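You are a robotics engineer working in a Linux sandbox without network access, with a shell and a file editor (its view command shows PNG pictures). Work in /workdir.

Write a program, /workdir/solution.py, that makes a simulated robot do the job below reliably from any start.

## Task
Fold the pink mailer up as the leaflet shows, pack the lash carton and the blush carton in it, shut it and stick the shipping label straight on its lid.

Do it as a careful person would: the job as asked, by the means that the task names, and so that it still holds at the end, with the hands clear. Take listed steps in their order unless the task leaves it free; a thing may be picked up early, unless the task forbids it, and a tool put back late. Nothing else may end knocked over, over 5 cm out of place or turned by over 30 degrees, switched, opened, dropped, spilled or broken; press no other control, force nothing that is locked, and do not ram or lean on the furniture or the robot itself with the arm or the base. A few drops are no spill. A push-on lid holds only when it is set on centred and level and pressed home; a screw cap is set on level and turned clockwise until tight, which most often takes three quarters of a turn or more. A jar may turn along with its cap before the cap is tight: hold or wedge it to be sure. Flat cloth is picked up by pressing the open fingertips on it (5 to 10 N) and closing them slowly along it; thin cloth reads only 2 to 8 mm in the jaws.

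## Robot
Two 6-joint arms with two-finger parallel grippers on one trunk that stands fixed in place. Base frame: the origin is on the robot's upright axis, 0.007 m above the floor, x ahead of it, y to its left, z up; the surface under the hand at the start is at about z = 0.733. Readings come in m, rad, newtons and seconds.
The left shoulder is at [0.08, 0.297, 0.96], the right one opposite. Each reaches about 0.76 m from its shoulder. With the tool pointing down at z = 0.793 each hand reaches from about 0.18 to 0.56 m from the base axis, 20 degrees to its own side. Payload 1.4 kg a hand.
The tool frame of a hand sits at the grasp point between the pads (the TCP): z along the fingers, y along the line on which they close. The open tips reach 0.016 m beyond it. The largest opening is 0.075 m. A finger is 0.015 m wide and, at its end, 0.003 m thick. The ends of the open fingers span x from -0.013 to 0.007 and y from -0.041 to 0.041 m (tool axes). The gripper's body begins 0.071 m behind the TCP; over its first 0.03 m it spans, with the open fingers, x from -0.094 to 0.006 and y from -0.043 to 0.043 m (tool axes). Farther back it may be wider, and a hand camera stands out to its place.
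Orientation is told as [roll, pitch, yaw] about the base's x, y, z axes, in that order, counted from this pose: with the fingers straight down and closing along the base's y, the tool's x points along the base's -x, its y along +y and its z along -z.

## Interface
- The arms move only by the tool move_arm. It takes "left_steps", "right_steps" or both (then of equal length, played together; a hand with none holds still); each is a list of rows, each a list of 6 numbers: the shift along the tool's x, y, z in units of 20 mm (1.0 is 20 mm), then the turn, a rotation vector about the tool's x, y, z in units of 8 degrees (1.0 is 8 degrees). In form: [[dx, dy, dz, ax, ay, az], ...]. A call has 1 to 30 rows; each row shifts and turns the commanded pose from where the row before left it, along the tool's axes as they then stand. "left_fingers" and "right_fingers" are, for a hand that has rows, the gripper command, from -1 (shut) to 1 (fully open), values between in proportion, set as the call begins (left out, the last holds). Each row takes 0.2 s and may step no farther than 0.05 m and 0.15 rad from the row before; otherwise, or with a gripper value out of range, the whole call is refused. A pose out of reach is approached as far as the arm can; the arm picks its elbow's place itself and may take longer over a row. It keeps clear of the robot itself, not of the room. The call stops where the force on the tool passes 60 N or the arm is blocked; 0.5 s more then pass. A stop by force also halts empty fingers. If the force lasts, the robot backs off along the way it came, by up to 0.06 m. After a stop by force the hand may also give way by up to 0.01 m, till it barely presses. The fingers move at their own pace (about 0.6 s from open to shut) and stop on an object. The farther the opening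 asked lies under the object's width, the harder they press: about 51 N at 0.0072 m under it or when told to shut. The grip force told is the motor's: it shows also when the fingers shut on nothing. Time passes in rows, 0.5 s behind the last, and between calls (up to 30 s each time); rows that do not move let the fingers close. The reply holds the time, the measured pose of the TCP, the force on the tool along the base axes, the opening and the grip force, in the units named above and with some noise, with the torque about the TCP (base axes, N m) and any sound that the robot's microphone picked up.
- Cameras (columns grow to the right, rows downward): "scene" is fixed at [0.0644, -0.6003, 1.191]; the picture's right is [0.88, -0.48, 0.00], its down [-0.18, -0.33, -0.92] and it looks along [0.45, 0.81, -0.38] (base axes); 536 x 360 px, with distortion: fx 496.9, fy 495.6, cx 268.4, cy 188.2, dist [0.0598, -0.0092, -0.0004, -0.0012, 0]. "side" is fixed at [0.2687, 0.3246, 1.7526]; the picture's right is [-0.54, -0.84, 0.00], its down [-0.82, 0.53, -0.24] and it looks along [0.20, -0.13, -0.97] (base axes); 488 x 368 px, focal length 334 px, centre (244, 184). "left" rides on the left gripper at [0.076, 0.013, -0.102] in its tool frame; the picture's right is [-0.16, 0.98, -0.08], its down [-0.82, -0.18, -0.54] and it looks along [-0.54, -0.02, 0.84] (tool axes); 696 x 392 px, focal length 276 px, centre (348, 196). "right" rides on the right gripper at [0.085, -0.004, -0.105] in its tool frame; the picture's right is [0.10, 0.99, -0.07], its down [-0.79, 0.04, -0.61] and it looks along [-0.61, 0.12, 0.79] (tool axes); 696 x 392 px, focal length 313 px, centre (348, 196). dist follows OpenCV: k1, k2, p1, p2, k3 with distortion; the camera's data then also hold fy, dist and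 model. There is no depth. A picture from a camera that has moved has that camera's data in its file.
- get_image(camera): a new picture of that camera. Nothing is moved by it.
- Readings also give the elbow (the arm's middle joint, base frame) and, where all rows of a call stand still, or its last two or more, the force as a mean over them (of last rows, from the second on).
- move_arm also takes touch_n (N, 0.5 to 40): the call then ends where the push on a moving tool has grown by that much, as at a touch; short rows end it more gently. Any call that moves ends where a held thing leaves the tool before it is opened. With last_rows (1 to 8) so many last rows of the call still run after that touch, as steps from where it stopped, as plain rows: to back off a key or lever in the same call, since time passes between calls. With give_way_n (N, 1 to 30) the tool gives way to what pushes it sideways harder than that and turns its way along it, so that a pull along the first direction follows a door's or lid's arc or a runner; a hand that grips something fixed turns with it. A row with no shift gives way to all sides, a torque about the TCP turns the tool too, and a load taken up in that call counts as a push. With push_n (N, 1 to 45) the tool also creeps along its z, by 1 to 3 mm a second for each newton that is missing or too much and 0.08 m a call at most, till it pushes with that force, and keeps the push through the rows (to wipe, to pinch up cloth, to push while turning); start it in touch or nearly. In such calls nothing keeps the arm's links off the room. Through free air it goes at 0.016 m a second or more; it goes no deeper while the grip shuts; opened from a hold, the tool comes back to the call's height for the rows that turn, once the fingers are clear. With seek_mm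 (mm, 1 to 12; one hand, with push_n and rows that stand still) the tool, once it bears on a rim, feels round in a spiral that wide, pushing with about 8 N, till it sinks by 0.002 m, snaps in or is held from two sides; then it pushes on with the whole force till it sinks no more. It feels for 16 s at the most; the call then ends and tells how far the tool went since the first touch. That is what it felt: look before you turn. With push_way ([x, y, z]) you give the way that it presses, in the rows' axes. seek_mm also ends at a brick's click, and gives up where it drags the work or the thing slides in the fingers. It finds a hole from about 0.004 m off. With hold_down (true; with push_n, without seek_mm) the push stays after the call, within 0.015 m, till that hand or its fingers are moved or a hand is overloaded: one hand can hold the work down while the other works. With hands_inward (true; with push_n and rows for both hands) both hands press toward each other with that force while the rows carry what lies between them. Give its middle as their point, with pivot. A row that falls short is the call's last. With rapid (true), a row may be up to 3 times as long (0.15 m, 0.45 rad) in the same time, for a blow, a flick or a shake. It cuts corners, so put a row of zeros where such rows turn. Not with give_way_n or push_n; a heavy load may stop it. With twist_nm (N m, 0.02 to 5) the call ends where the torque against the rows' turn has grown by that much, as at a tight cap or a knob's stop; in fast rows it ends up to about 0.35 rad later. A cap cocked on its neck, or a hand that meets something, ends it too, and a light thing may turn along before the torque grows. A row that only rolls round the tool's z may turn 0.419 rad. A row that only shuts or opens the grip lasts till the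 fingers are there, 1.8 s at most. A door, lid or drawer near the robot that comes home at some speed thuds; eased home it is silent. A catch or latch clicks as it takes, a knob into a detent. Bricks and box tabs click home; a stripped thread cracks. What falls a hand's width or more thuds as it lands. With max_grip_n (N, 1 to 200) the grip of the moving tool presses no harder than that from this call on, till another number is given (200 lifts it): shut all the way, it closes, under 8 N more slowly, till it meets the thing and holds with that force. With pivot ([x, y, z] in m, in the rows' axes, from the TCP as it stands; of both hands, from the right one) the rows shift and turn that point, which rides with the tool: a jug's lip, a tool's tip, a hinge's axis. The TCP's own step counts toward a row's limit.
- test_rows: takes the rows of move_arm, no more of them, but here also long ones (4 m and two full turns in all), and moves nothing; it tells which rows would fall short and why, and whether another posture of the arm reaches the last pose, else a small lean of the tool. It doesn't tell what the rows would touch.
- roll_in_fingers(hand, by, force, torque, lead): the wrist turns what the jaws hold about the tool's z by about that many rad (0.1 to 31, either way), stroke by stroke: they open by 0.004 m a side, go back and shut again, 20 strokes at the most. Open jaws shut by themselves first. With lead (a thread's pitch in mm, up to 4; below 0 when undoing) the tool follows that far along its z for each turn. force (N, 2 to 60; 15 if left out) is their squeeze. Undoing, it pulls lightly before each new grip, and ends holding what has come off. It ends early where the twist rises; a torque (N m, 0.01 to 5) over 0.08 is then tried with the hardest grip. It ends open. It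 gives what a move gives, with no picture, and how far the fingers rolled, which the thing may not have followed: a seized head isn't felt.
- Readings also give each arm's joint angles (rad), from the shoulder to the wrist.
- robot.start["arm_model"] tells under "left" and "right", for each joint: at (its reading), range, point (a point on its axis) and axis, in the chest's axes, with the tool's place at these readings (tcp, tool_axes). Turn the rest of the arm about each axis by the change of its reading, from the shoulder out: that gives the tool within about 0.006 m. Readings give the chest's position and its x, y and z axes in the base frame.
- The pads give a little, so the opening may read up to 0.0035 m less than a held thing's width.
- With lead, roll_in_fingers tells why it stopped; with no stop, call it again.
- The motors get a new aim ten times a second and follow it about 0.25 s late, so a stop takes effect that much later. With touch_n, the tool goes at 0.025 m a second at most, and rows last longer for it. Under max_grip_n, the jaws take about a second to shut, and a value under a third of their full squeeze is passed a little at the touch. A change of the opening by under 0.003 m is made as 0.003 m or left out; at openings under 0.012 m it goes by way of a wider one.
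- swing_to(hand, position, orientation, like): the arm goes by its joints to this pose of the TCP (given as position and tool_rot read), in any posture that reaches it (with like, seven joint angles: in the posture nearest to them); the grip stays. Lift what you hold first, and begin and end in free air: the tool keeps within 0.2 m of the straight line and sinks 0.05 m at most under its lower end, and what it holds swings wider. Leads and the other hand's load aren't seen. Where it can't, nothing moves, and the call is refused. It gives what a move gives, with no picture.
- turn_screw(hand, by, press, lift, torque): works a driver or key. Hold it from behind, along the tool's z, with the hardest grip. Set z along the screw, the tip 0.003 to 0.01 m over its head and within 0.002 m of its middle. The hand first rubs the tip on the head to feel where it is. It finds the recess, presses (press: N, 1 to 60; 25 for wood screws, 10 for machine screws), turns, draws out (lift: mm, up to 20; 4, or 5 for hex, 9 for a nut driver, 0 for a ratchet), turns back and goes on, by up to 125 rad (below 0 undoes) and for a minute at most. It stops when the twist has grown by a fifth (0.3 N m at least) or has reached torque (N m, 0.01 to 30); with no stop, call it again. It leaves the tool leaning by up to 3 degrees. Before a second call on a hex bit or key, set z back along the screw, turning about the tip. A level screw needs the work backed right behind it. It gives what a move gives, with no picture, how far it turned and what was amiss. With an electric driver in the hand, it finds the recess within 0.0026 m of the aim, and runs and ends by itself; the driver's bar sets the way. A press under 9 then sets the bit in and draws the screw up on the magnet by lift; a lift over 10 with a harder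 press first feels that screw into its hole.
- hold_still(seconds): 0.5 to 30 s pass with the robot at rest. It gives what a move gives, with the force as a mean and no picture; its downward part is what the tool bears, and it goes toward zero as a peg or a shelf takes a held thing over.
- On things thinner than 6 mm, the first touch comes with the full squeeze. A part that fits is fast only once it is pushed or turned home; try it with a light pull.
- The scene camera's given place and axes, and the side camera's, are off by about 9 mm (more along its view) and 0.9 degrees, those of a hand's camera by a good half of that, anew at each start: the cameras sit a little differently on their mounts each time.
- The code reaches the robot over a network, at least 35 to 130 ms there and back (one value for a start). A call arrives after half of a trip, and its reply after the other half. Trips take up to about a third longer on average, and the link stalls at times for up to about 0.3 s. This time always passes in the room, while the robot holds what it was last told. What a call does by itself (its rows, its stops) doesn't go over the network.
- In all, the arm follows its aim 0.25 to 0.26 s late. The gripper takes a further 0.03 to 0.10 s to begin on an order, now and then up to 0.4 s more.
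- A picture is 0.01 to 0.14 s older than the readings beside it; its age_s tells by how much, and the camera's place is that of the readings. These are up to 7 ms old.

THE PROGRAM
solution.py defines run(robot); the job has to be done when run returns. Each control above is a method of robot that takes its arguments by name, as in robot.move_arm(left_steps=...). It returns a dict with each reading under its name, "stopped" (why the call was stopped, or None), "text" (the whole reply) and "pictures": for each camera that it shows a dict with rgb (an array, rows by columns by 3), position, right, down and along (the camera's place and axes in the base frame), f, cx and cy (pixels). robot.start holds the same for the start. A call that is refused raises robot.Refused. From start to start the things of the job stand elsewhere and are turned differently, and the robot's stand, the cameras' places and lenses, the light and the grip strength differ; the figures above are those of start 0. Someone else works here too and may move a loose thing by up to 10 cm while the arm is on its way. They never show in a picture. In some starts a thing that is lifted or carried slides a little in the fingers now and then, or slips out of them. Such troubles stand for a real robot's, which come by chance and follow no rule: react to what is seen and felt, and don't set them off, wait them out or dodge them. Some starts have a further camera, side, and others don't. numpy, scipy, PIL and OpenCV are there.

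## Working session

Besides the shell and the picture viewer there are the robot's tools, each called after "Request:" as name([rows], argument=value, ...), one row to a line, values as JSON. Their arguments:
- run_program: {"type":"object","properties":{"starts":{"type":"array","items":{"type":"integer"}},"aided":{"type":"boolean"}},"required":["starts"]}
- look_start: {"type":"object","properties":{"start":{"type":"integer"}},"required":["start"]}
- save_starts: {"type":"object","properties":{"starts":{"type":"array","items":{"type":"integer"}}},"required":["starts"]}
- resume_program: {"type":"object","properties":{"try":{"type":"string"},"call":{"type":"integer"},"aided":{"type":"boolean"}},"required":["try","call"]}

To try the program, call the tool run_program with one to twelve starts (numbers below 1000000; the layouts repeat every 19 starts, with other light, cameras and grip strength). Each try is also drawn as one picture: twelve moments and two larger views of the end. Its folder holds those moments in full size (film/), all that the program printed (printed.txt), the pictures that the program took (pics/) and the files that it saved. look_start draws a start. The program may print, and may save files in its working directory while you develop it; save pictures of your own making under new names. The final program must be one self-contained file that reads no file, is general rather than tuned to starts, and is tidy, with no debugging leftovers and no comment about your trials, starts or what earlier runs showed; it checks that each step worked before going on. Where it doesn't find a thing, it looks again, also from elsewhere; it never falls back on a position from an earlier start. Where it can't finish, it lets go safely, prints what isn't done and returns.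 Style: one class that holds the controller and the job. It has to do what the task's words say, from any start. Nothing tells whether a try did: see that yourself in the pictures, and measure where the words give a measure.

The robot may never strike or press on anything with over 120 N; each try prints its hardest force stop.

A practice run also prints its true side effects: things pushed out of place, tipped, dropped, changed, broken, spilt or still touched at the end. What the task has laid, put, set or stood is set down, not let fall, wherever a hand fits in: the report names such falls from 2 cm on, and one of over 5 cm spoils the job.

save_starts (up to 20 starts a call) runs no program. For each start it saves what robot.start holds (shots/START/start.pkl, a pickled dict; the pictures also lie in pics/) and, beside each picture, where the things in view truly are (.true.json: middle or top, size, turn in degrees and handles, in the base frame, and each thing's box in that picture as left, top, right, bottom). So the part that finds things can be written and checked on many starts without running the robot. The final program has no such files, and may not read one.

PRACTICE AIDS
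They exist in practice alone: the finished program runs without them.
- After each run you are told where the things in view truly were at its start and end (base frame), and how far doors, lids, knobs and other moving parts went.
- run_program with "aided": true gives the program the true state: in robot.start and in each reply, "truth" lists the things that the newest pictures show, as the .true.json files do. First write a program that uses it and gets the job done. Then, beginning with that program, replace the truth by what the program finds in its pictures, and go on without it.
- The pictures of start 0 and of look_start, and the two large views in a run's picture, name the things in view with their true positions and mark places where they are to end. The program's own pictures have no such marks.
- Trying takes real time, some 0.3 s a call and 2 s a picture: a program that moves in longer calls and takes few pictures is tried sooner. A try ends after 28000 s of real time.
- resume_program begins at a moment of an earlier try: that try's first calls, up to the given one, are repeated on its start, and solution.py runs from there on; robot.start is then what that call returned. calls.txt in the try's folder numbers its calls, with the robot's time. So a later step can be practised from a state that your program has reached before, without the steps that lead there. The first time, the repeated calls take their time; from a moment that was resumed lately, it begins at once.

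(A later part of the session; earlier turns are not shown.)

```bash
cd /workdir && ./tu.sh runs/139* | cut -c1-200
```

```text
-- runs/139_start1007
538 hooked l[1 3 -1] r[0 1 -3] box[-1 2 0] -1 fw=90 l=60 tf=115
547 in114 l[1 0 -2] r[1 0 4] box[1 3 0] -3 fw=87 l=75 tf=110
550 turn l[1 0 -7] r[3 -8 -3] box[0 -4 0] -2 fw=86 l=80 tf=127
553 out l[3 4 -1] r[6 -2 -11] box[2 -4 0] 0 fw=89 l=92 tf=88
557 shut l[-1 2 1] r[2 1 -5] box[2 -4 0] 0 fw=89 l=91 tf=88
-- runs/139_start1013
545 hooked l[-1 1 0] r[0 -1 -2] box[4 -0 0] -1 fw=90 l=60 tf=115
555 in116 l[-1 -5 -3] r[5 7 6] box[4 -1 0] -1 fw=85 l=78 tf=107
558 turn l[-3 -3 -6] r[3 2 -3] box[4 -2 0] -2 fw=86 l=82 tf=127
561 out l[0 1 -1] r[5 6 -3] box[3 -5 0] -2 fw=89 l=84 tf=95
565 shut l[0 0 1] r[1 -2 -4] box[3 -5 0] -2 fw=89 l=91 tf=88
-- runs/139_start1027
571 hooked l[1 0 -3] r[0 0 -3] box[3 -0 0] -1 fw=90 l=60 tf=116
581 in116 l[-1 -4 -5] r[-2 5 3] box[5 -0 0] -4 fw=86 l=81 tf=107
584 turn l[-1 -3 -8] r[0 -1 -5] box[5 -5 0] -4 fw=86 l=85 tf=129
587 out l[2 0 -1] r[4 1 -9] box[7 -10 0] -3 fw=89 l=92 tf=88
591 shut l[1 3 -3] r[3 -1 -5] box[7 -9 0] -3 fw=89 l=92 tf=88
-- runs/139_start1032
564 hooked l[0 1 -1] r[-1 0 0] box[3 2 0] -1 fw=90 l=59 tf=116
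574 in116 l[-1 -4 -4] r[2 2 -4] box[5 2 0] -5 fw=85 l=88 tf=102
577 turn l[-3 -3 -8] r[3 -4 -8] box[5 -3 0] -5 fw=86 l=88 tf=129
580 out l[-3 -3 -7] r[-1 -8 -5] box[-1 -21 0] 2 fw=89 l=88 tf=91
584 shut l[-1 1 1] r[-1 -2 -2] box[-0 -21 0] 2 fw=89 l=92 tf=88
-- runs/139_start1035
506 hooked l[-1 2 0] r[-1 2 -2] box[-1 2 0] -3 fw=89 l=58 tf=114
512 in18 l[-4 -4 -4] r[-1 -11 -2] box[7 -3 0] -10 fw=88 l=72 tf=115
515 turn l[-5 -4 -10] r[0 -12 -2] box[7 -8 1] -10 fw=86 l=80 tf=128
518 out l[-12 1 -16] r[-8 -15 2] box[-5 -48 13] -2 tilt12 fw=84 l=89 tf=113
522 shut l[1 0 1] r[-4 -2 -6] box[-15 -44 0] -10 fw=89 l=92 tf=88
-- runs/139_start1036
500 hooked l[2 2 -2] r[0 2 1] box[-4 4 0] -1 fw=90 l=60 tf=115
507 in110 l[1 -2 -4] r[4 -14 -2] box[3 3 0] -10 fw=88 l=74 tf=114
510 turn l[-1 -2 -11] r[3 -14 -1] box[-1 -4 0] -5 fw=85 l=78 tf=126
513 out l[5 2 -2] r[6 3 -5] box[1 -0 0] 1 fw=89 l=82 tf=96
517 shut l[2 0 1] r[1 1 1] box[-2 -3 0] 0 fw=89 l=81 tf=98
-- runs/139_start1040
495 hooked l[-1 1 -2] r[0 1 -4] box[-2 -0 0] -1 fw=90 l=60 tf=116
505 in116 l[-1 -2 -4] r[3 8 1] box[-1 2 0] -3 fw=86 l=83 tf=106
508 turn l[-1 1 -9] r[2 1 -6] box[-2 -2 0] -3 fw=85 l=86 tf=128
511 out l[2 4 -2] r[4 1 -11] box[-1 -7 0] -1 fw=89 l=92 tf=88
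515 shut l[-2 2 1] r[4 -2 -10] box[0 -7 0] -1 fw=89 l=92 tf=88
-- runs/139_start1041
522 hooked l[0 2 0] r[0 2 -1] box[2 2 0] -6 fw=89 l=58 tf=113
529 in110 l[-5 -7 -6] r[0 -12 -1] box[4 -7 0] -11 fw=88 l=73 tf=114
532 turn l[-4 -5 -9] r[3 -11 -4] box[6 -10 0] -11 fw=86 l=80 tf=128
535 out l[0 1 -1] r[7 4 -5] box[8 -16 0] -3 fw=89 l=82 tf=96
539 shut l[0 0 -1] r[1 1 -2] box[5 -15 0] -3 fw=89 l=82 tf=97
-- runs/139_start1042
534 hooked l[3 0 2] r[0 -1 -3] box[-2 0 0] -0 fw=90 l=58 tf=115
542 in112 l[2 -3 1] r[2 21 1] box[-2 -1 0] -1 fw=88 l=66 tf=114
545 turn l[1 -1 -5] r[2 17 3] box[-2 -3 0] -2 fw=87 l=66 tf=124
548 out l[-2 -4 -8] r[5 40 0] box[-2 -4 0] -2 fw=89 l=56 tf=75
552 shut l[1 -3 2] r[3 1 -7] box[-2 -9 0] -3 fw=89 l=55 tf=67
TROUBLE shut:2159 the tuck flap did not stay in
586 hooked l[2 2 -1] r[1 0 -3] box[-1 0 0] -1 fw=89 l=60 tf=116
594 in112 l[2 2 -1] r[4 23 2] box[-1 0 0] -1 fw=89 l=65 tf=114
597 turn l[0 1 -4] r[3 16 -3] box[-1 -3 0] -1 fw=87 l=76 tf=128
600 out l[3 1 0] r[5 18 -2] box[-1 -3 0] -1 fw=89 l=78 tf=99
604 shut l[-1 1 1] r[2 0 -6] box[-1 -3 0] -1 fw=89 l=91 tf=88
-- runs/139_start1043
507 hooked l[1 0 -3] r[0 0 -3] box[-1 0 0] -1 fw=89 l=61 tf=116
516 in114 l[0 -2 -4] r[1 3 4] box[0 1 0] -2 fw=87 l=74 tf=110
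519 turn l[-2 -1 -8] r[1 -3 -2] box[-1 -4 0] -3 fw=87 l=79 tf=127
522 out l[2 1 -2] r[4 0 -5] box[-1 -7 0] -2 fw=89 l=84 tf=94
526 shut l[0 2 0] r[1 -2 -6] box[-1 -7 0] -2 fw=89 l=91 tf=88
-- runs/139_start1044
519 hooked l[3 4 5] r[0 5 -1] box[4 7 0] 0 fw=89 l=56 tf=112
526 in110 l[-2 -4 -2] r[0 -2 1] box[7 0 0] -8 fw=88 l=71 tf=114
529 turn l[-3 -3 -9] r[-1 -7 -2] box[8 -6 0] -9 fw=88 l=79 tf=129
532 out l[-12 0 -18] r[-10 -13 3] box[-4 -47 11] -3 tilt12 fw=84 l=89 tf=112
536 shut l[0 3 1] r[0 1 -6] box[-75 -82 56] -56 tilt90 fw=89 l=45 tf=70
TROUBLE shut:2159 the tuck flap did not stay in
TROUBLE command:536 <hook_tuck:1741 <shut:2156 the right hand can't reach [437. 64. 859.]
TROUBLE command:536 <hook_tuck:1741 <shut:2156 the right hand can't reach [422. 65. 859.]
TROUBLE command:536 <hook_tuck:1741 <shut:2156 the right hand can't reach [423. 61. 859.]
FAILED shut
-- runs/139_start1045
478 hooked l[1 0 -2] r[1 -1 -5] box[-1 1 0] -2 fw=89 l=60 tf=114
485 in110 l[0 -2 -4] r[3 -2 1] box[1 1 0] -4 fw=88 l=70 tf=113
488 turn l[-2 -2 -9] r[3 -9 -4] box[1 -7 0] -4 fw=87 l=79 tf=129
491 out l[2 2 0] r[7 -2 -12] box[4 -5 0] 0 fw=89 l=90 tf=89
495 shut l[0 1 1] r[2 -1 -6] box[4 -4 0] 0 fw=89 l=91 tf=88
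```

```bash
cd /workdir && cat mont.py | head -30; ls runs/139_start1044/pics | grep -E "^5(2[0-9]|3[0-9]).*png"
```

```text
"""mont.py out cols width run name... : montage of a run's pictures"""
import sys,cv2,numpy as np
out,cols,w,run=sys.argv[1],int(sys.argv[2]),int(sys.argv[3]),sys.argv[4]; I=[]
for n in sys.argv[5:]:
    if '_start' in n: run=n; continue
    n,_,c=n.partition(':'); im=cv2.imread(f'runs/{run}/{n if "/" in n else "pics/"+n}.png')
    if c: a,b,cc,d=map(int,c.split(',')); im=im[b:d,a:cc]
    h=int(w*.6); s=min(w/im.shape[1],h/im.shape[0]); im=cv2.resize(im,None,fx=s,fy=s,interpolation=cv2.INTER_CUBIC); o=np.zeros((h,w,3),np.uint8); o[:im.shape[0],:im.shape[1]]=im[:h,:w]
    cv2.putText(o,n,(4,14),0,.5,(0,255,255),1); I.append(o)
while len(I)%cols: I.append(I[0]*0)
cv2.imwrite(out,np.vstack([np.hstack(I[i:i+cols]) for i in range(0,len(I),cols)]))
520_left.png
521_right.png
522_scene.png
523_side.png
533_left.png
534_right.png
535_scene.png
536_side.png
```

```bash
cd /workdir && sed -n '515,540p' runs/139_start1044/calls.txt | cut -c1-110; ls runs/139_start1044/pics | grep png | tail -42 | tr '\n' ' '
```

```text
515 729.0 s move_arm
516 730.0 s move_arm
517 731.0 s move_arm
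518 732.1 s move_arm
519 732.9 s move_arm
520 732.9 s get_image
521 733.0 s get_image
522 736.8 s move_arm
523 737.9 s move_arm
524 738.9 s move_arm
525 739.6 s move_arm
526 740.4 s move_arm
527 740.4 s get_image
528 740.5 s get_image
529 742.1 s move_arm
530 742.1 s get_image
531 742.2 s get_image
532 744.0 s move_arm
533 744.0 s get_image
534 744.1 s get_image
535 748.1 s move_arm
536 749.5 s move_arm
537 749.5 s get_image
538 749.6 s get_image
539 752.0 s move_arm
540 752.0 s get_image
507_scene.png 508_side.png 520_left.png 521_right.png 522_scene.png 523_side.png 533_left.png 534_right.png 535_scene.png 536_side.png 541_left.png 542_right.png 543_scene.png 544_side.png 551_left.png 552_scene.png 558_left.png 559_scene.png 565_left.png 566_scene.png 568_left.png 569_scene.png 571_left.png 572_scene.png 575_left.png 576_scene.png 578_left.png 579_right.png 580_scene.png 581_side.png 591_left.png 592_right.png 593_scene.png 594_side.png 604_left.png 605_right.png 606_scene.png 607_side.png 617_left.png 618_right.png 619_scene.png 620_side.png 
```

```bash
cd /workdir && python3 mont.py v/a.png 2 760 139_start1044 565_left 565_scene:120,20,420,200 568_left 568_scene:120,20,420,200 571_left 571_left:200,120,520,312 572_scene:120,20,420,200 2>&1 | tail -1; python3 mont.py v/a.png 2 760 139_start1044 565_left 566_scene:120,60,420,240 568_left 569_scene:120,60,420,240 571_left 572_scene:120,60,420,240
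```

```text
TypeError: 'NoneType' object is not subscriptable
```

View /workdir/v/a.png

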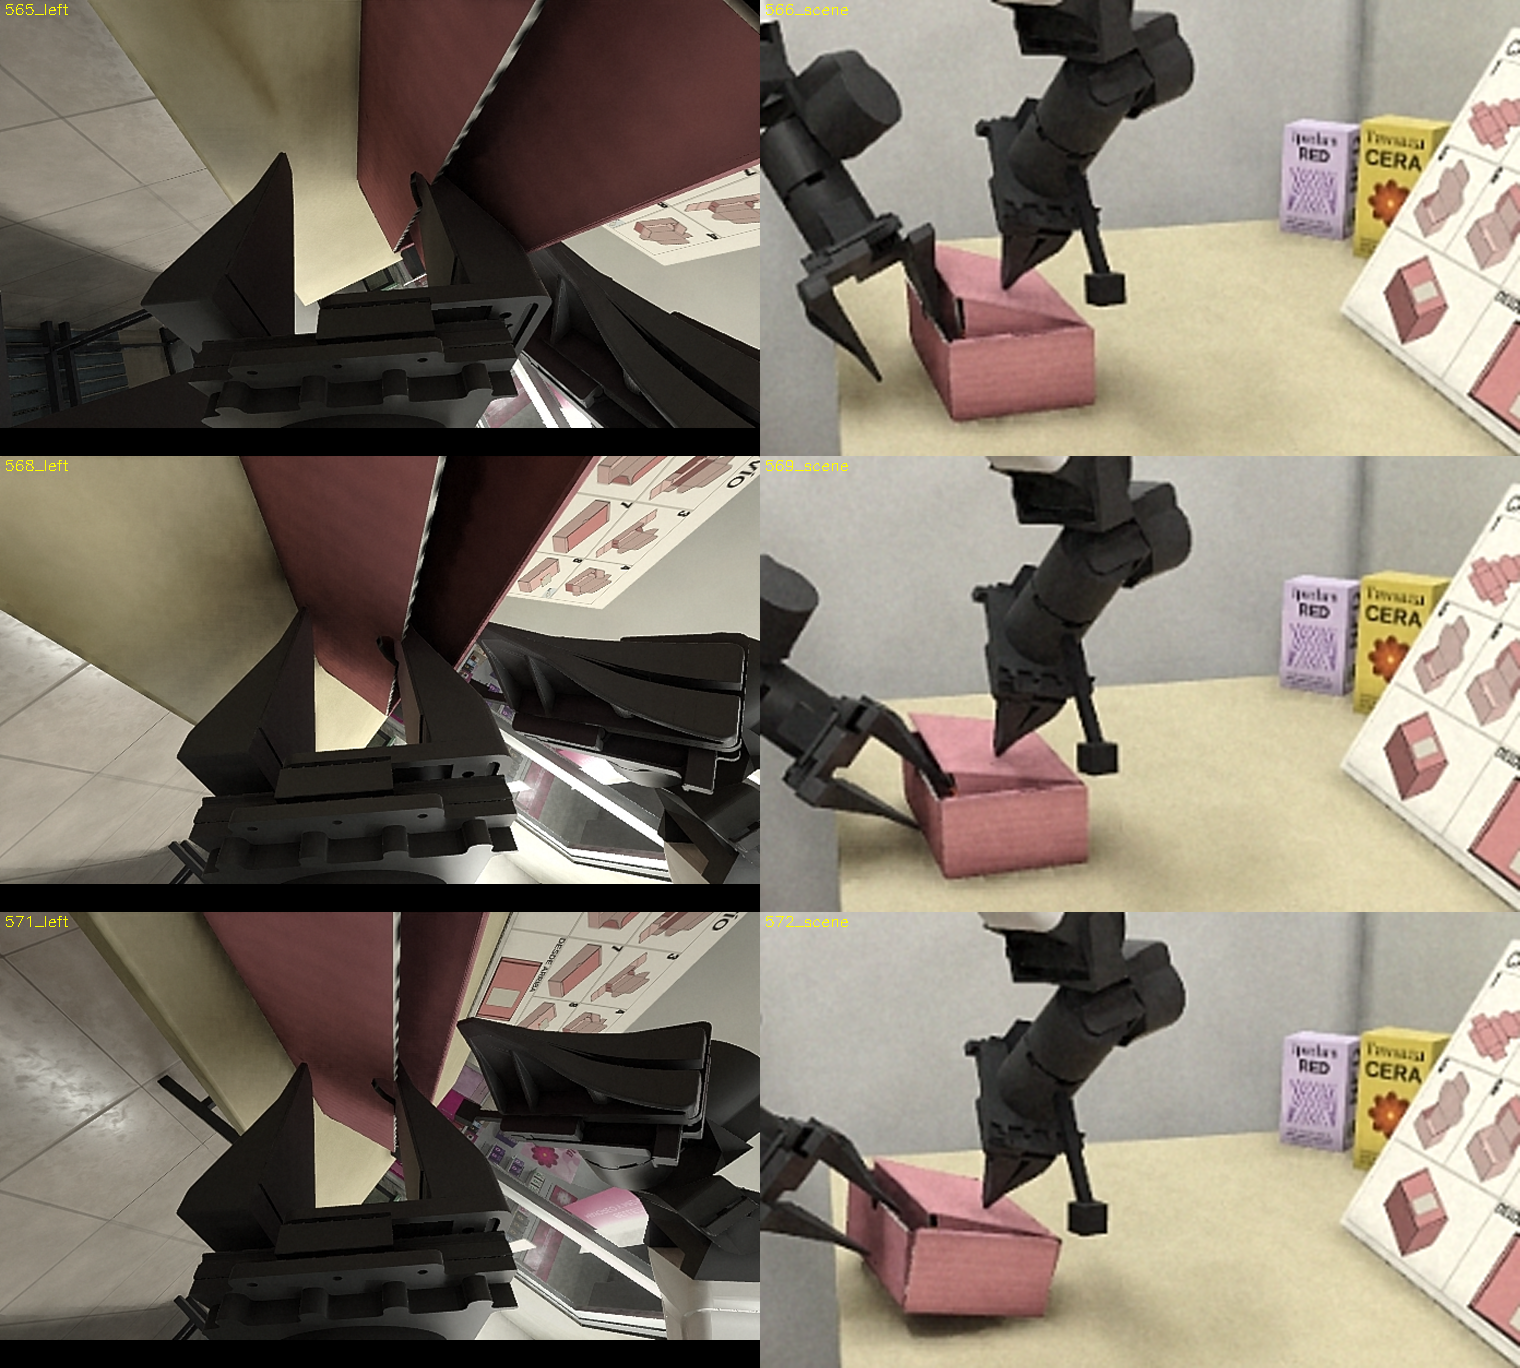

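```bash
cd /workdir && python3 t110.py 139_start1042 139_start1044 139_start1040 139_start1036 | grep -v "th-1"; ./sh.sh 139_start1036 200 | tail -32 | cut -c1-170
```

```text
-- runs/139_start1042
537 R[43 6 129] th37 r82 F[1 -3 -0] horn[23 -47 41] low[22 -102 17] F[1 1 1] l=58 tf=115
538 R[41 6 103] th52 r64 F[0 6 0] horn[23 -47 41] low[22 -102 17] F[1 2 -0] l=58 tf=115
539 R[43 11 97] th54 r56 F[-1 8 6] horn[22 -47 41] low[22 -103 17] F[0 1 -1] l=62 tf=115
540 R[43 12 94] th56 r54 F[-1 7 8] horn[22 -48 40] low[22 -104 17] F[1 1 -0] l=65 tf=114
541 R[43 14 93] th55 r51 F[-0 8 11] horn[22 -49 40] low[22 -104 17] F[2 1 0] l=66 tf=114
542 R[44 21 90] th54 r44 F[-0 4 12] horn[22 -49 40] low[22 -105 17] F[-0 0 -1] l=66 tf=114
545 R[44 16 87] th60 r47 F[1 -2 6] horn[21 -45 50] low[21 -70 19] F[0 0 1] l=66 tf=124
548 R[47 37 82] th47 r26 F[0 2 6] horn[19 -89 87] low[18 -114 56] F[0 1 -2] l=56 tf=75
-- runs/139_start1044
522 R[41 9 132] th35 r83 F[-1 6 1] horn[23 -42 45] low[24 -97 20] F[-0 -2 1] l=56 tf=110
523 R[39 13 110] th44 r63 F[-0 -0 2] horn[23 -42 45] low[24 -97 20] F[-2 -1 1] l=56 tf=110
524 R[41 7 102] th52 r62 F[-1 7 8] horn[20 -47 41] low[20 -102 17] F[1 -1 0] l=61 tf=113
525 R[42 -2 92] th64 r64 F[-1 3 6] horn[18 -50 38] low[18 -105 15] F[-0 -1 0] l=70 tf=115
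526 R[42 -2 91] th65 r64 F[1 -0 11] horn[18 -50 38] low[18 -106 15] F[-1 -1 2] l=71 tf=114
529 R[41 -9 83] th74 r68 F[0 0 8] horn[17 -47 45] low[17 -72 15] F[1 -1 3] l=79 tf=129
532 R[32 -15 86] th73 r75 F[-3 -2 7] horn[8 -85 76] low[8 -111 46] F[4 5 -6] l=89 tf=113
-- runs/139_start1040
498 R[44 6 128] th38 r82 F[2 -3 -1] horn[19 -46 37] low[19 -100 14] F[1 0 1] l=60 tf=115
499 R[43 5 102] th53 r64 F[-1 1 2] horn[19 -46 37] low[19 -100 14] F[-0 -0 1] l=60 tf=115
500 R[44 5 98] th56 r62 F[-0 6 9] horn[19 -46 37] low[19 -101 14] F[-0 -0 1] l=65 tf=115
501 R[45 4 96] th59 r61 F[-1 5 10] horn[19 -47 37] low[19 -102 14] F[2 -0 -2] l=68 tf=114
502 R[45 5 94] th60 r60 F[0 5 14] horn[19 -47 36] low[19 -102 14] F[0 -2 2] l=70 tf=112
503 R[45 5 92] th61 r59 F[0 1 13] horn[18 -48 36] low[19 -103 13] F[-0 -3 1] l=73 tf=111
504 R[45 5 92] th61 r59 F[0 0 16] horn[18 -48 36] low[19 -103 13] F[0 -2 2] l=74 tf=110
505 R[45 7 86] th66 r54 F[-1 2 16] horn[18 -49 35] low[19 -104 13] F[-1 -3 1] l=83 tf=106
508 R[44 -0 78] th76 r59 F[0 -4 6] horn[19 -42 46] low[18 -68 15] F[1 2 -0] l=86 tf=128
511 R[46 -1 72] th83 r58 F[-1 -0 4] horn[23 -81 93] low[22 -106 61] F[1 3 -5] l=92 tf=88
-- runs/139_start1036
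503 R[41 7 138] th34 r89 F[-2 8 0] horn[22 -44 38] low[23 -99 14] F[-0 1 0] l=60 tf=114
504 R[40 6 111] th47 r69 F[-1 6 1] horn[22 -44 38] low[23 -99 14] F[0 1 -0] l=60 tf=114
505 R[44 -6 98] th62 r72 F[0 -3 6] horn[22 -46 37] low[22 -101 13] F[1 0 -1] l=65 tf=115
506 R[44 -11 93] th66 r74 F[2 -1 7] horn[21 -48 36] low[21 -103 13] F[1 -0 0] l=70 tf=115
507 R[46 -13 89] th71 r74 F[2 -2 8] horn[20 -48 35] low[21 -104 12] F[0 -0 0] l=74 tf=114
510 R[45 -16 84] th75 r75 F[-0 3 6] horn[19 -46 44] low[19 -72 13] F[0 2 3] l=78 tf=127
513 R[48 1 77] th77 r57 F[-0 -2 4] horn[25 -83 92] low[25 -108 61] F[1 2 -2] l=82 tf=96
== state 478 tuck
479 over l[2 4 3] w39.9 box[-4 0 0] 1 bw=90 llw=89 lwt=88 riw=94 rlw=84 row=90 rwt=86 tf=47 BENT{'l': 2}
480 80 l[0 4 5] w39.9 box[-3 6 0] -0 bw=91 fw=90 liw=91 llw=89 low=90 lwt=88 l=86 rlw=89 rwt=86 tf=45
481 off l[1 -1 -5] w39.9 box[-1 4 0] 1 fw=90 liw=91 llw=89 low=90 lwt=88 l=45 riw=94 rlw=88 row=90 rwt=86 tf=44
490 behind l[0 1 0] w60.0 r[0 1 1] w45.6 box[-3 -0 0] -0 bw=91 fw=90 liw=91 llw=89 low=90 lwt=88 l=45 riw=94 rlw=88 row=90 rwt=86 tf=44
491 bend 54.68697202091579 1.2 l[2 -4 0] w59.7 r[-1 0 1] w45.6 box[-3 2 0] -0 bw=90 fw=90 liw=91 llw=89 low=90 lwt=88 l=42 riw=94 rlw=88 row=90 rwt=86 tf=60
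492 bend 78 2.3 l[2 -1 1] w59.7 r[0 -1 1] w45.6 box[-3 1 0] -0 bw=90 fw=90 liw=91 llw=89 low=90 lwt=88 l=39 riw=94 rlw=88 row=90 rwt=86 tf=86
493 bend 98 2.9 l[1 1 2] w59.7 r[1 1 1] w45.6 box[-3 3 0] -1 bw=90 fw=90 liw=91 llw=89 lwt=88 l=36 riw=94 rlw=87 row=90 rwt=86 tf=102
496 bend 112 3.1 l[1 7 0] w59.7 r[1 1 1] w45.6 box[-3 2 0] -1 bw=90 fw=90 liw=91 llw=89 lwt=88 l=37 riw=94 rlw=87 row=90 rwt=86 tf=119
497 bend 112 2.5 l[1 8 0] w59.7 r[0 0 2] w45.6 box[-3 2 0] -1 bw=90 fw=90 liw=91 llw=89 lwt=88 l=44 riw=94 rlw=88 row=90 rwt=86 tf=119
498 bend 112 1.9 l[4 7 4] w59.7 r[-1 1 1] w45.6 box[-3 3 0] -0 bw=90 fw=90 liw=91 llw=89 lwt=88 l=51 riw=94 rlw=88 row=90 rwt=86 tf=116
500 hooked l[2 2 -2] w60.0 r[0 2 1] w45.6 box[-4 4 0] -1 bw=90 fw=90 liw=91 llw=89 low=90 l=60 riw=94 rlw=88 row=90 rwt=86 tf=115
503 above l[3 3 -2] w60.0 r[-1 0 2] w0.0 box[-2 5 0] -3 bw=90 fw=89 liw=91 llw=89 low=90 l=60 riw=94 rlw=88 row=90 rwt=86 tf=114
507 in110 l[1 -2 -4] w59.7 r[4 -14 -2] w0.0 box[3 3 0] -10 bw=90 fw=88 liw=91 llw=89 low=90 l=74 riw=94 rlw=89 row=90 rwt=86 tf=114
510 turn l[-1 -2 -11] w40.3 r[3 -14 -1] w0.0 box[-1 -4 0] -5 bw=90 fw=85 liw=91 llw=89 low=90 l=78 riw=94 rlw=89 row=90 rwt=86 tf=126
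513 out l[5 2 -2] w39.5 r[6 3 -5] w0.0 box[1 -0 0] 1 bw=90 fw=89 liw=91 llw=89 low=90 l=82 rlw=89 row=90 rwt=86 tf=96
517 shut l[2 0 1] w39.5 r[1 1 1] w0.0 box[-2 -3 0] 0 bw=91 fw=89 liw=91 llw=89 low=90 lwt=88 l=81 rlw=89 row=90 rwt=86 tf=98
526 held r[2 -1 3] w0.0 box[-0 -3 0] -1 bw=91 fw=89 llw=89 low=90 lwt=88 l=91 rlw=89 row=90 rwt=86 tf=88
527 off r[-1 0 -5] w0.0 box[-3 -1 0] -1 bw=91 fw=89 llw=89 low=90 lwt=88 l=88 rlw=89 row=90 rwt=86 tf=92
```

```bash
cd /workdir && tail -32 runs/139_start1036/out.txt | sed -E 's/ (lbe|lfe|rbe|rfe|lo|ro|lt|rt|li|ri|liw|llw|low|lwt|riw|rlw|row|rwt|bw|fw)=-?[0-9]+//g' | cut -c1-170; python3 t90.py 139 | cut -c1-200
```

```text
[513 704.5] out l[ 5 2 -2] F[ 1 2 -2] w39.5 r[ 6 3 -5] F[-0 -2 4] w0.0 box[ 1 -0 0] 1 l=82 tf=96
[517 709.7] shut l[2 0 1] F[-1 -1 -1] w39.5 r[1 1 1] F[ 0 -0 -1] w0.0 box[-2 -3 0] 0 l=81 tf=98
[524 712.2] seen 4% t-5 box[-3 0 0] -0 l=81 tf=98
[526 724.9] held r[ 2 -1 3] F[ 1 -2 14] w0.0 box[-0 -3 0] -1 l=91 tf=88
[527 726.7] off r[-1 0 -5] F[-1 3 -2] w0.0 box[-3 -1 0] -1 l=88 tf=92
[532 729.2] seen 4% box[-4 1 0] -0 l=88 tf=92
== state 532 shut
    lash [28. -2. 11.] 0 0    blush [-49.  -0.  12.] 90 0    shipping [293.  49.  75.] 10 0
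on lid False
[539 741.9] before 30 0 7 r[ 0 0 -1] F[-1 -0 -0] w31.5 box[-4 1 0] -0 l=88 tf=92
[541 744.2] grip r[-1 1 7] F[ 1 -2 2] w0.4 box[-4 1 0] -0 l=88 tf=92
[546 754.4] above r[-1 0 -1] F[2 0 2] w0.4 box[-4 1 0] -0 l=88 tf=92
slip [-9.1 -2. ] -0.554344353238576
    lash [28. -2. 11.] 0 0    blush [-49.  -0.  12.] 90 0    shipping [ 6.  3. 89.] 0 25
[552 759.2] down r[-1 1 5] F[ 4 -2 5] w0.4 box[-3 -0 0] -0 l=88 tf=92
[553 761.6] press l[-2 0 6] F[ 1 1 10] w0.0 r[-1 0 2] F[ 2 -0 -0] w0.4 box[-3 -1 0] 0 l=91 tf=88
[554 763.4] out r[-1 1 2] F[ 2 -0 1] w14.1 box[-3 -1 0] -0 l=91 tf=88
[555 765.9] away r[-2 0 -1] F[-3 1 -2] w14.1 box[-3 -1 0] -0 l=91 tf=88
[558 775.5] dabbed l[ 0 -2 -4] F[ 1 2 -2] w0.0 box[-13 -14 0] 2 l=86 tf=93
    lash [38. 12. 11.] -2 0    blush [-39.  16.  12.] 88 0    shipping [-4. -1. 69.] 0 3
on lid False
TROUBLE stick_label:2171 the label does not lie straight on the lid
[574 790.6] seen 17% t-5 lw-23 box[-3 1 0] -0 l=86 tf=93
[574 790.6] seen 17% t-5 lw-23 box[-3 1 0] -0 l=86 tf=93
TROUBLE locate:1125 the mailer was lost from sight
[587 805.4] seen 17% t-5 lw-23 box[-2 2 0] -1 l=86 tf=93
[587 805.4] seen 17% t-5 lw-22 box[-2 1 0] -1 l=86 tf=93
TROUBLE locate:1125 the mailer was lost from sight
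[600 819.7] seen 17% t-5 lw-22 box[-2 2 0] -0 l=86 tf=93
[600 819.7] seen 17% t-5 lw-22 box[-2 2 0] -0 l=86 tf=93
TROUBLE locate:1125 the mailer was lost from sight
FAILED label
139_start1007 true [92. 44.] [56. 56.] meas 91.4 56.7 lash x 30 seen 31. -> 30 blush -45 gap 1.0 ends -73 76 tilt 0 0
139_start1013 true [101.  48.] [51. 51.] meas 96.9 49.5 lash x 24 seen 23.5 -> 31 blush -46 gap 1.0 ends -72 82 tilt 0 0
139_start1027 true [93. 44.] [55. 55.] meas 91.8 55.3 lash x 31 seen 33. -> 31 blush -49 gap 6.0 ends -76 78 tilt 0 0
139_start1032 true [101.  48.] [51. 51.] meas 97.2 50.7 lash x 23 seen 23. -> 30 blush -47 gap 1.0 ends -72 80 tilt 0 0
139_start1035 true [101.  48.] [50. 50.] meas 101. 51.1 lash x 23 seen 25.5 -> 25 blush -50 gap -0.5 ends -75 76 tilt 0 0
139_start1036 true [89. 42.] [50. 50.] meas 85.2 52.1 lash x 28 seen 30.5 -> 28 blush -44 gap 2.5 ends -69 72 tilt 0 0
139_start1040 true [97. 46.] [49. 49.] meas 96. 50.1 lash x 22 seen 22.6 -> 23 blush -52 gap 2.0 ends -76 72 tilt 0 0
139_start1041 true [89. 42.] [53. 53.] meas 88.9 54.2 lash x 24 seen 26. -> 25 blush -47 gap 1.0 ends -74 70 tilt 0 0
139_start1042 true [93. 44.] [53. 53.] meas 92.4 53. lash x 22 seen 24.5 -> 27 blush -46 gap 0.0 ends -72 74 tilt 0 0
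139_start1043 true [95. 45.] [48. 48.] meas 93.2 47.9 lash x 25 seen 25. -> 27 blush -47 gap 2.5 ends -71 74 tilt 0 0
139_start1044 true [91. 43.] [49. 49.] meas 90.2 49.6 lash x 23 seen 24. -> 25 blush -47 gap 2.0 ends -72 70 tilt 0 0
139_start1045 true [92. 44.] [56. 56.] meas 90.7 56.2 lash x 30 seen 30.5 -> 30 blush -47 gap 3.0 ends -75 76 tilt 0 0
```

```bash
cd /workdir && cat src/f_pack.py
```

```text
    # ---------------------------------------------------------------- the cartons

    def on_carton(self, frame, grasp, up=0, press=0):
        """The path point for the left hand that has a carton in its jaws; grasp tells its lean and place along it."""
        return spot(frame, (grasp[1], 0, 8 + up), aimed(slant(grasp[0], 0), (-1, 0, 0)), (0, 0, -press))

    def choose_grasp(self, name):
        """The carton's frame, turned so that the fingers lean along its x, and the grasp that suits the arm best."""
        frame, size = self.cartons[name]
        other, other_size = self.cartons[OTHER[name]]

        def merit(option):
            turned, (lean, along), short = option
            fingers = np.c_[carry(turned, [(along, side * (size[1] / 2 + 15), 0) for side in (-1, 1)]), [8, 8]]
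            return (min(self.ease("left", *(self.on_carton(*option[:2], up) for up in (0, 40))),
                        15 + block_gap(fingers, other, np.r_[other_size / 2, 20])) - abs(lean - 18) / 2 - short)

        options = ((frame @ level_pose(0, 0, 0, yaw * DEG), (lean, 8 - short - 0.55 * (size[0] - size[1])), short)
                   for yaw in range(0, 360, 180 if name == "lash" else 90)
                   for lean in range(0, 49, 6) for short in (0, 16))
        return max(options, key=merit)[:2]

    def pick_carton(self, name, frame, grasp, above=50, play=24, lift=32):
        """Lifts a carton a little; gives the grasp as it came out, or None if the jaws don't hold it."""
        width = min(75, self.cartons[name][1][1] + play)
        self.go("left", [self.on_carton(frame, grasp, up) for up in (above, 25)], width, speed=200)
        self.settle("left", within=2); status(self, f"over {grasp}", "left")
        self.go("left", [self.on_carton(frame, grasp)], speed=80)
        self.grip_carton(name); status(self, "grip", "left")
        grasp = grasp[0], carry(invert(frame), self.tip("left")[:3, 3])[0]
        if self.holds(name):
            self.way_back["left"] = [self.on_carton(frame, grasp, up) for up in (80, 0)]
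            self.go("left", [self.on_carton(frame, grasp, lift)]); status(self, "up", "left")
        if self.holds(name):
            return grasp
        self.way_back.clear()
        self.go("left", [self.goal["left"]] * 3 + [self.on_carton(frame, grasp, above)], width)
        return None

    def grip_carton(self, name):
        """Narrows the jaws by a millimetre at a time until they press a carton lightly.

        The jaws make no step under 3 mm and squeeze hard on what they meet short of the opening asked.
        So they open by 5 mm and are twice asked to close by a little less than their least step.
        """
        for change in [self.cartons[name][1][1] + 8 - self.opening("left")] + [-2.35, 5, -2.35] * 12:
            self.go("left", [self.goal["left"]] * 2, self.opening("left") + change, squeeze=200)
            if self.reading["left_finger_force"] > 2.5:
                break
        dprint("     g", self.cartons[name][1][1].round(1), self.opening("left"), self.reading["left_finger_force"])

    def holds(self, name):
        """Whether the left jaws have a carton between them."""
        return self.reading["left_finger_force"] > 0.8 and self.opening("left") < self.cartons[name][1][1] + 7

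    def set_carton_down(self, name, frame, grasp, way):
        """Carries the held carton along path points and sets it down at a frame; notes where it is lost on the way."""
        size = self.cartons[name][1]
        for point in way:
            self.go("left", [point])
            if not self.holds(name):
                self.cartons[name] = (pose((*self.tip("left")[:2, 3], self.table)), size)
                self.way_back.clear()
                return
        self.go("left", [self.on_carton(frame, grasp, 11)], speed=40)
        self.settle("left", within=2)
        self.go("left", [self.on_carton(frame, grasp, 0, 1)], speed=40); status(self, "down", "left")
        self.way_back.clear()
        self.cartons[name] = (frame, size)
        self.go("left", [self.on_carton(frame, grasp, up) for up in (0, 0, 0, 85)], self.opening("left") + 10)

    def park_carton(self, name, grasp):
        """Sets the held carton down where it is out of the way and easy to take again."""
        size, here = self.cartons[name][1], self.tip("left")[:3, 3]

        def merit(frame):
            ease = self.ease("left", self.on_carton(frame, grasp), self.on_carton(frame, (18, grasp[1])))
            return min(self.room_for(name, frame, size), ease) - np.linalg.norm(frame[:3, 3] - here) / 100

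        frame = max((level_pose(x, y, self.table, np.arctan2(y - 300, x - 60))
                     for x in range(280, 620, 20) for y in range(240, 620, 20)), key=merit)
        self.set_carton_down(name, frame, grasp, [self.on_carton(frame, grasp, 32)])

    def clear_room(self):
        """Moves the cartons that lie where the blank is going to be."""
        for _ in range(5):
            name = min(CARTONS, key=lambda key: self.room_for(key, *self.cartons[key]))
            if self.room_for(name, *self.cartons[name]) > -12:
                break
            self.find_carton(name)
            grasp = self.pick_carton(name, *self.choose_grasp(name))
            if grasp:
                self.park_carton(name, grasp)

    def slot(self, name):
        """A carton's frame in the tray: the two lie end to end across its middle, clear of the lid's flaps."""
        length = self.cartons[OTHER[name]][1][0]
        return self.box @ pose((length / 2 + 4.5 if name == "lash" else 3.5 - length / 2, 2, CARD))

    def entry(self, name):
        """The frame over which a carton comes down: left of its slot, the blush carton between wall and lash carton."""
        if name == "lash":
            return self.slot(name) @ pose((-7, 0, 0))
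        frame, (length, _) = self.cartons["lash"]
        end = carry(invert(self.box), frame[:3, 3])[0] - length / 2
        return self.box @ pose(((end - 91) / 2, 2, CARD))

    def in_tray(self, frame):
        """Whether a frame lies between the tray's walls."""
        return (np.abs(carry(invert(self.box), frame[:3, 3])[:2]) < (85, 50)).all()

    def bring_carton(self, name):
        """Takes a carton from the table to its slot, or first to where it can be taken more steeply."""
        if self.in_tray(self.find_carton(name)[0]):
            return
        grasp = self.pick_carton(name, *self.choose_grasp(name))
        if grasp and grasp[0] > 24:
            self.park_carton(name, grasp)
        elif grasp:
            way = [self.on_carton(self.box @ pose((x, -10, CARD)), grasp, up) for x, up in ((-220, 40), (-170, 78))]
            way += [self.on_carton(self.entry(name), grasp, up) for up in (78, 11)]
            self.set_carton_down(name, self.slot(name), grasp, way)

    def shift_carton(self, name):
        """Takes a carton that lies askew in the tray to its slot."""
        frame, size = self.cartons[name]
        yaw = yaw_of(self.box) + wrap(yaw_of(frame) - yaw_of(self.box), np.pi if name == "lash" else np.pi / 2)
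        grasp = 18, 8 - 0.55 * (size[0] - size[1])
        grasp = self.pick_carton(name, level_pose(*frame[:3, 3], yaw), grasp, above=75, play=16, lift=6)
        if grasp:
            self.set_carton_down(name, self.slot(name), grasp, [])

    def jut(self, name):
        """How far a carton reaches into the way of a wing, the tuck flap or the other carton."""
        frame, size = self.cartons[name]
        play = max(4, 78 - sum(length for _, (length, _) in self.cartons.values()) / 2)
        corners = np.c_[size * list(product((-0.5, 0.5), repeat=2)), np.zeros(4)]
        x, y, _ = carry(invert(self.slot(name)) @ frame, corners).T
        return max(np.abs(x + 1).max() - size[0] / 2 - play, np.abs(y - 6).max() - 48)

    def look_into_tray(self):
        """Notes where the tray and the cartons in it are."""
        self.go("left", [self.shifted("left", (0, 0, max(0, 95 - self.place_of("left")[2])))], speed=200)
        view, = self.look_from(left=self.near("left", (-42, -54, 132), (0, 0, -1), (-1, -1, 0)))
        before = self.box
        if self.fit_mailer([self.evidence(view)], []) > 0.08 or np.linalg.norm((self.box - before)[:2, 3]) > 25:
            self.box = before
            raise RuntimeError("the tray is not where it was")
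        self.go("left", [self.aside("left")], speed=220)
        for name in CARTONS:
            frame = self.carton_in_tray(view, name)
            if frame is not None:
                self.cartons[name] = (frame, self.cartons[name][1]); dprint(name, carry(invert(self.box), frame[:3, 3]), round(wrap(yaw_of(frame) - yaw_of(self.box), np.pi / 2) / DEG), self.cartons[name][1], self.jut(name).round(1))
            elif self.in_tray(self.cartons[name][0]):
                self.find_carton(name)
        cartons(self)
```

```bash
cd /workdir && grep -n -i -E "peak|crease|rest" rep.py | cut -c1-260; cat src/g_label.py
```

```text
53:    def __init__(s,n=9,mu=.9,muf=.5,jf=1.2,mut=.32,muc=.45,crease=.65,seed=0,err=0.,x=None,y=None,yaw=None,**k):
85:        s.j=np.array([m.joint(k).id for k in s.names]); s.q=m.jnt_qposadr[s.j]; s.peak=np.full(len(s.j),13*D); s.relax=np.zeros(len(s.j)); s.rest=np.zeros(len(s.j))
86:        s.My=crease*np.array([{'front':190,'back':190,'lid':140,'tuck':135,'ear':58,'outer':114,'top':107,'inner':107,'wing':80}[k.split()[-1]] for k in s.names])*.00172
93:    KEYS=('peak','relax','rest','aim','grip','cmd','neg'); neg=0; lift=0
103:            q=d.qpos[s.q]; s.peak=np.maximum(s.peak,q); s.relax+=(q>s.peak-.1)*(q>1)*(1-s.relax)*.02/4
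104:            if q[1]>139.5*D and s.relax[1]>.8 and s.peak[1]<160*D: s.peak[1]=165*D; s.neg=s.neg+np.array([-.7*('back ear' in k) for k in s.names])
105:            s.neg=np.maximum(np.minimum(s.neg,(q+13*D)*.6),np.minimum(0,(q-16*D)*.6)); pk=np.maximum(s.peak,13*D-s.neg/.6); s.rest=(s.peak-13*D)*(.47+.09*s.relax)+s.neg; m.dof_frictionloss[m.jnt_dofadr[s.j]]=.13*s.My; m.dof_solimp[m.jnt_dofadr[s.j],:2]=.99

    # ---------------------------------------------------------------- the label

    def on_label(self, frame, dip, rake, back=0, up=0):
        """The path point at which the right hand has the label's near end between its jaws."""
        tilt = turn(0, -dip * DEG)
        rot = aimed(tilt @ slant(90, 90 + rake), tilt @ slant(90, rake))
        return spot(frame, (rake * abs(rake) / 90, -29.5 - back, up), rot)

    def laying(self, lid, rake, back=0, up=0):
        """The path point at which the right hand lays the label on a frame, as flat as its body lets it."""
        return self.on_label(lid, 18 + rake**2 / 200, rake, back, up)

    def push_mailer(self, target):
        """Pushes the shut mailer to a pose: its right end from the front, its left end from the front or the back."""
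        def beside(*steps):
            return {hand: [self.near(hand, (-70, np.copysign(62 + gap, -way), z), slant(27, 0), (-1, 0, 0))
                           for gap, z in steps] for hand, way in ways.items()}

        ways = {"left": carry(invert(self.box) @ target, (-70, 0, 0))[1], "right": 1}
        self.move(fingers=dict.fromkeys(SIDE, 0), speed=200, **beside((18, 140), (18, 45)))
        self.move(speed=60, **beside((0, 45))); status(self, "beside", *SIDE)
        self.box = target
        self.move(speed=40, **beside((0, 45), (0, 45))); status(self, "turned", *SIDE)
        self.move(**beside((16, 45), (16, 120)))
        self.locate(SIDE)

    def label_approach(self, dip, rake):
        """How wide the jaws open to take the label, and the path points that bring them down before its end."""
        width = 26 + 1.2 * (dip - 25)
        back = 31 - width / 2 * np.sin(dip * DEG)
        return width, [self.on_label(self.label, dip, rake, back, up) for up in (75, 40, 0)]

    def label_grasp(self, box):
        """The best way to bring the label to a mailer at a pose: its merit, the label's frame there, dip and rake."""
        def rated(yaw, dip, rake):
            lid = box @ level_pose(0, 0, LID_TOP, yaw)
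            ease = self.ease("right", *self.label_approach(dip, rake)[1], self.laying(lid, rake, 22, 4), feeder=False)
            return min(ease, 12) - (dip + abs(rake)) / 6, lid, dip, rake

        options = product((0, np.pi), range(25, 51, 5), range(-39, 40, 13))
        return max((rated(*option) for option in options), key=lambda way: way[0])

    def take_label(self):
        """Pinches the label's free end and peels it off the feeder; gives its frame on the lid and the grasp's rake."""
        self.find_label()
        places = [level_pose(455, *self.box[1:3, 3], yaw * DEG) for yaw in (-88, -60)]
        best = max(places, key=lambda place: self.label_grasp(place)[0] - 2 * abs(yaw_of(invert(self.box) @ place)))
        for gain in (3, 6):
            if self.label_grasp(best)[0] > self.label_grasp(self.box)[0] + gain:
                self.push_mailer(best)
                self.find_label()
        _, lid, dip, rake = self.label_grasp(self.box)
        point = partial(self.on_label, self.label, dip, rake)
        width, path = self.label_approach(dip, rake)
        self.go("right", path, width, speed=200)
        self.settle("right"); status(self, f"before {dip} {rake} {_:.0f}", "right")
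        self.go("right", [point()], speed=60)
        self.settle("right", within=2)
        self.grip("right"); status(self, "grip", "right")
        self.way_back["right"] = [point(10, 70), point()]
        self.go("right", [point(10, 70)], speed=60)
        return lid, rake

    def line_label_up(self, lid, rake):
        """Looks at the held label over the lid; gives the frame to aim at, which allows for how it sits in the jaws."""
        self.go("right", [self.laying(lid, rake, 0, 70), self.laying(lid, rake, -2, 40)], speed=120)
        self.go("left", [self.near("left", (x, 20, 165), slant(8, 0), (-1, 0, 0)) for x in (-200, -28)], 75, speed=200)
        self.settle("right"); status(self, "above", "right")
        usual = self.tip("right") @ invert(self.on_label(BASE, -6, rake)[0])
        held = self.trace_label([self.look("left")], usual)
        require(held is not None, "the label was not seen in the jaws")
        slip = invert(held) @ usual; dprint('slip', slip[:2, 3], yaw_of(slip) / DEG); cartons(self)
        lid = lid @ (slip if abs(yaw_of(slip)) > 4 * DEG else pose(slip[:3, 3]))
        self.go("right", [self.laying(lid, rake, -2, 40)])
        self.settle("right")
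        return lid

    def lay_label(self, lid, rake):
        """Lays the held label on the lid and pins it with the left hand while the right lets go."""
        point, pin = partial(self.laying, lid, rake), partial(self.on_top, "left", 0, 15 * np.sign(lid[0, 1]))
        self.way_back.clear()
        self.move(fingers={"left": 0}, speed=50, left=[self.goal["left"]],
                  right=[point(-2, 26), point(1, 14), point(3, 4)]); status(self, "down", "right")
        self.go("left", [pin(15), pin(0), pin(0, 8), pin(0, 8)], speed=100); status(self, "press", "left", "right")
        self.go("right", [point(3, 8)] * 3 + [point(24, 9)], 14, speed=40); status(self, "out", "right")
        self.go("right", [(pose((0, -aside, 0)) @ point(24, up)[0], SLACK)
                          for aside, up in ((40, 30), (110, 80), (230, 90))]); status(self, "away", "right")
        self.go("left", [pin(0), pin(12)], speed=100)

    def dab_label(self):
        """Presses the label down in its middle and toward its corners."""
        dabs = product(((0, -10), (-14, -30), (20, -30), (20, 30), (-14, 30)),
                       ((12, 0), (0, 0), (0, 6), (0, 6), (0, 0), (12, 0)))
        self.go("left", [self.on_top("left", *place, *step) for place, step in dabs], 0, speed=100); status(self, "dabbed", "left")

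    def label_on_lid(self):
        """Whether the left camera sees the label lying straight in the middle of the lid."""
        views = self.look_from(left=self.on_top("left", 25, 0, 70))
        label = self.trace_label(views, self.box @ pose((0, 0, LID_TOP)), hidden=-np.inf); cartons(self); dprint('on lid', label is not None and ((invert(self.box) @ label)[:2, 3], wrap(yaw_of(label) - yaw_of(self.box)) / DEG))
        self.go("left", [self.stand_by("left")], speed=220)
        return label is not None and abs(wrap(yaw_of(label) - yaw_of(self.box))) < 8 * DEG
```

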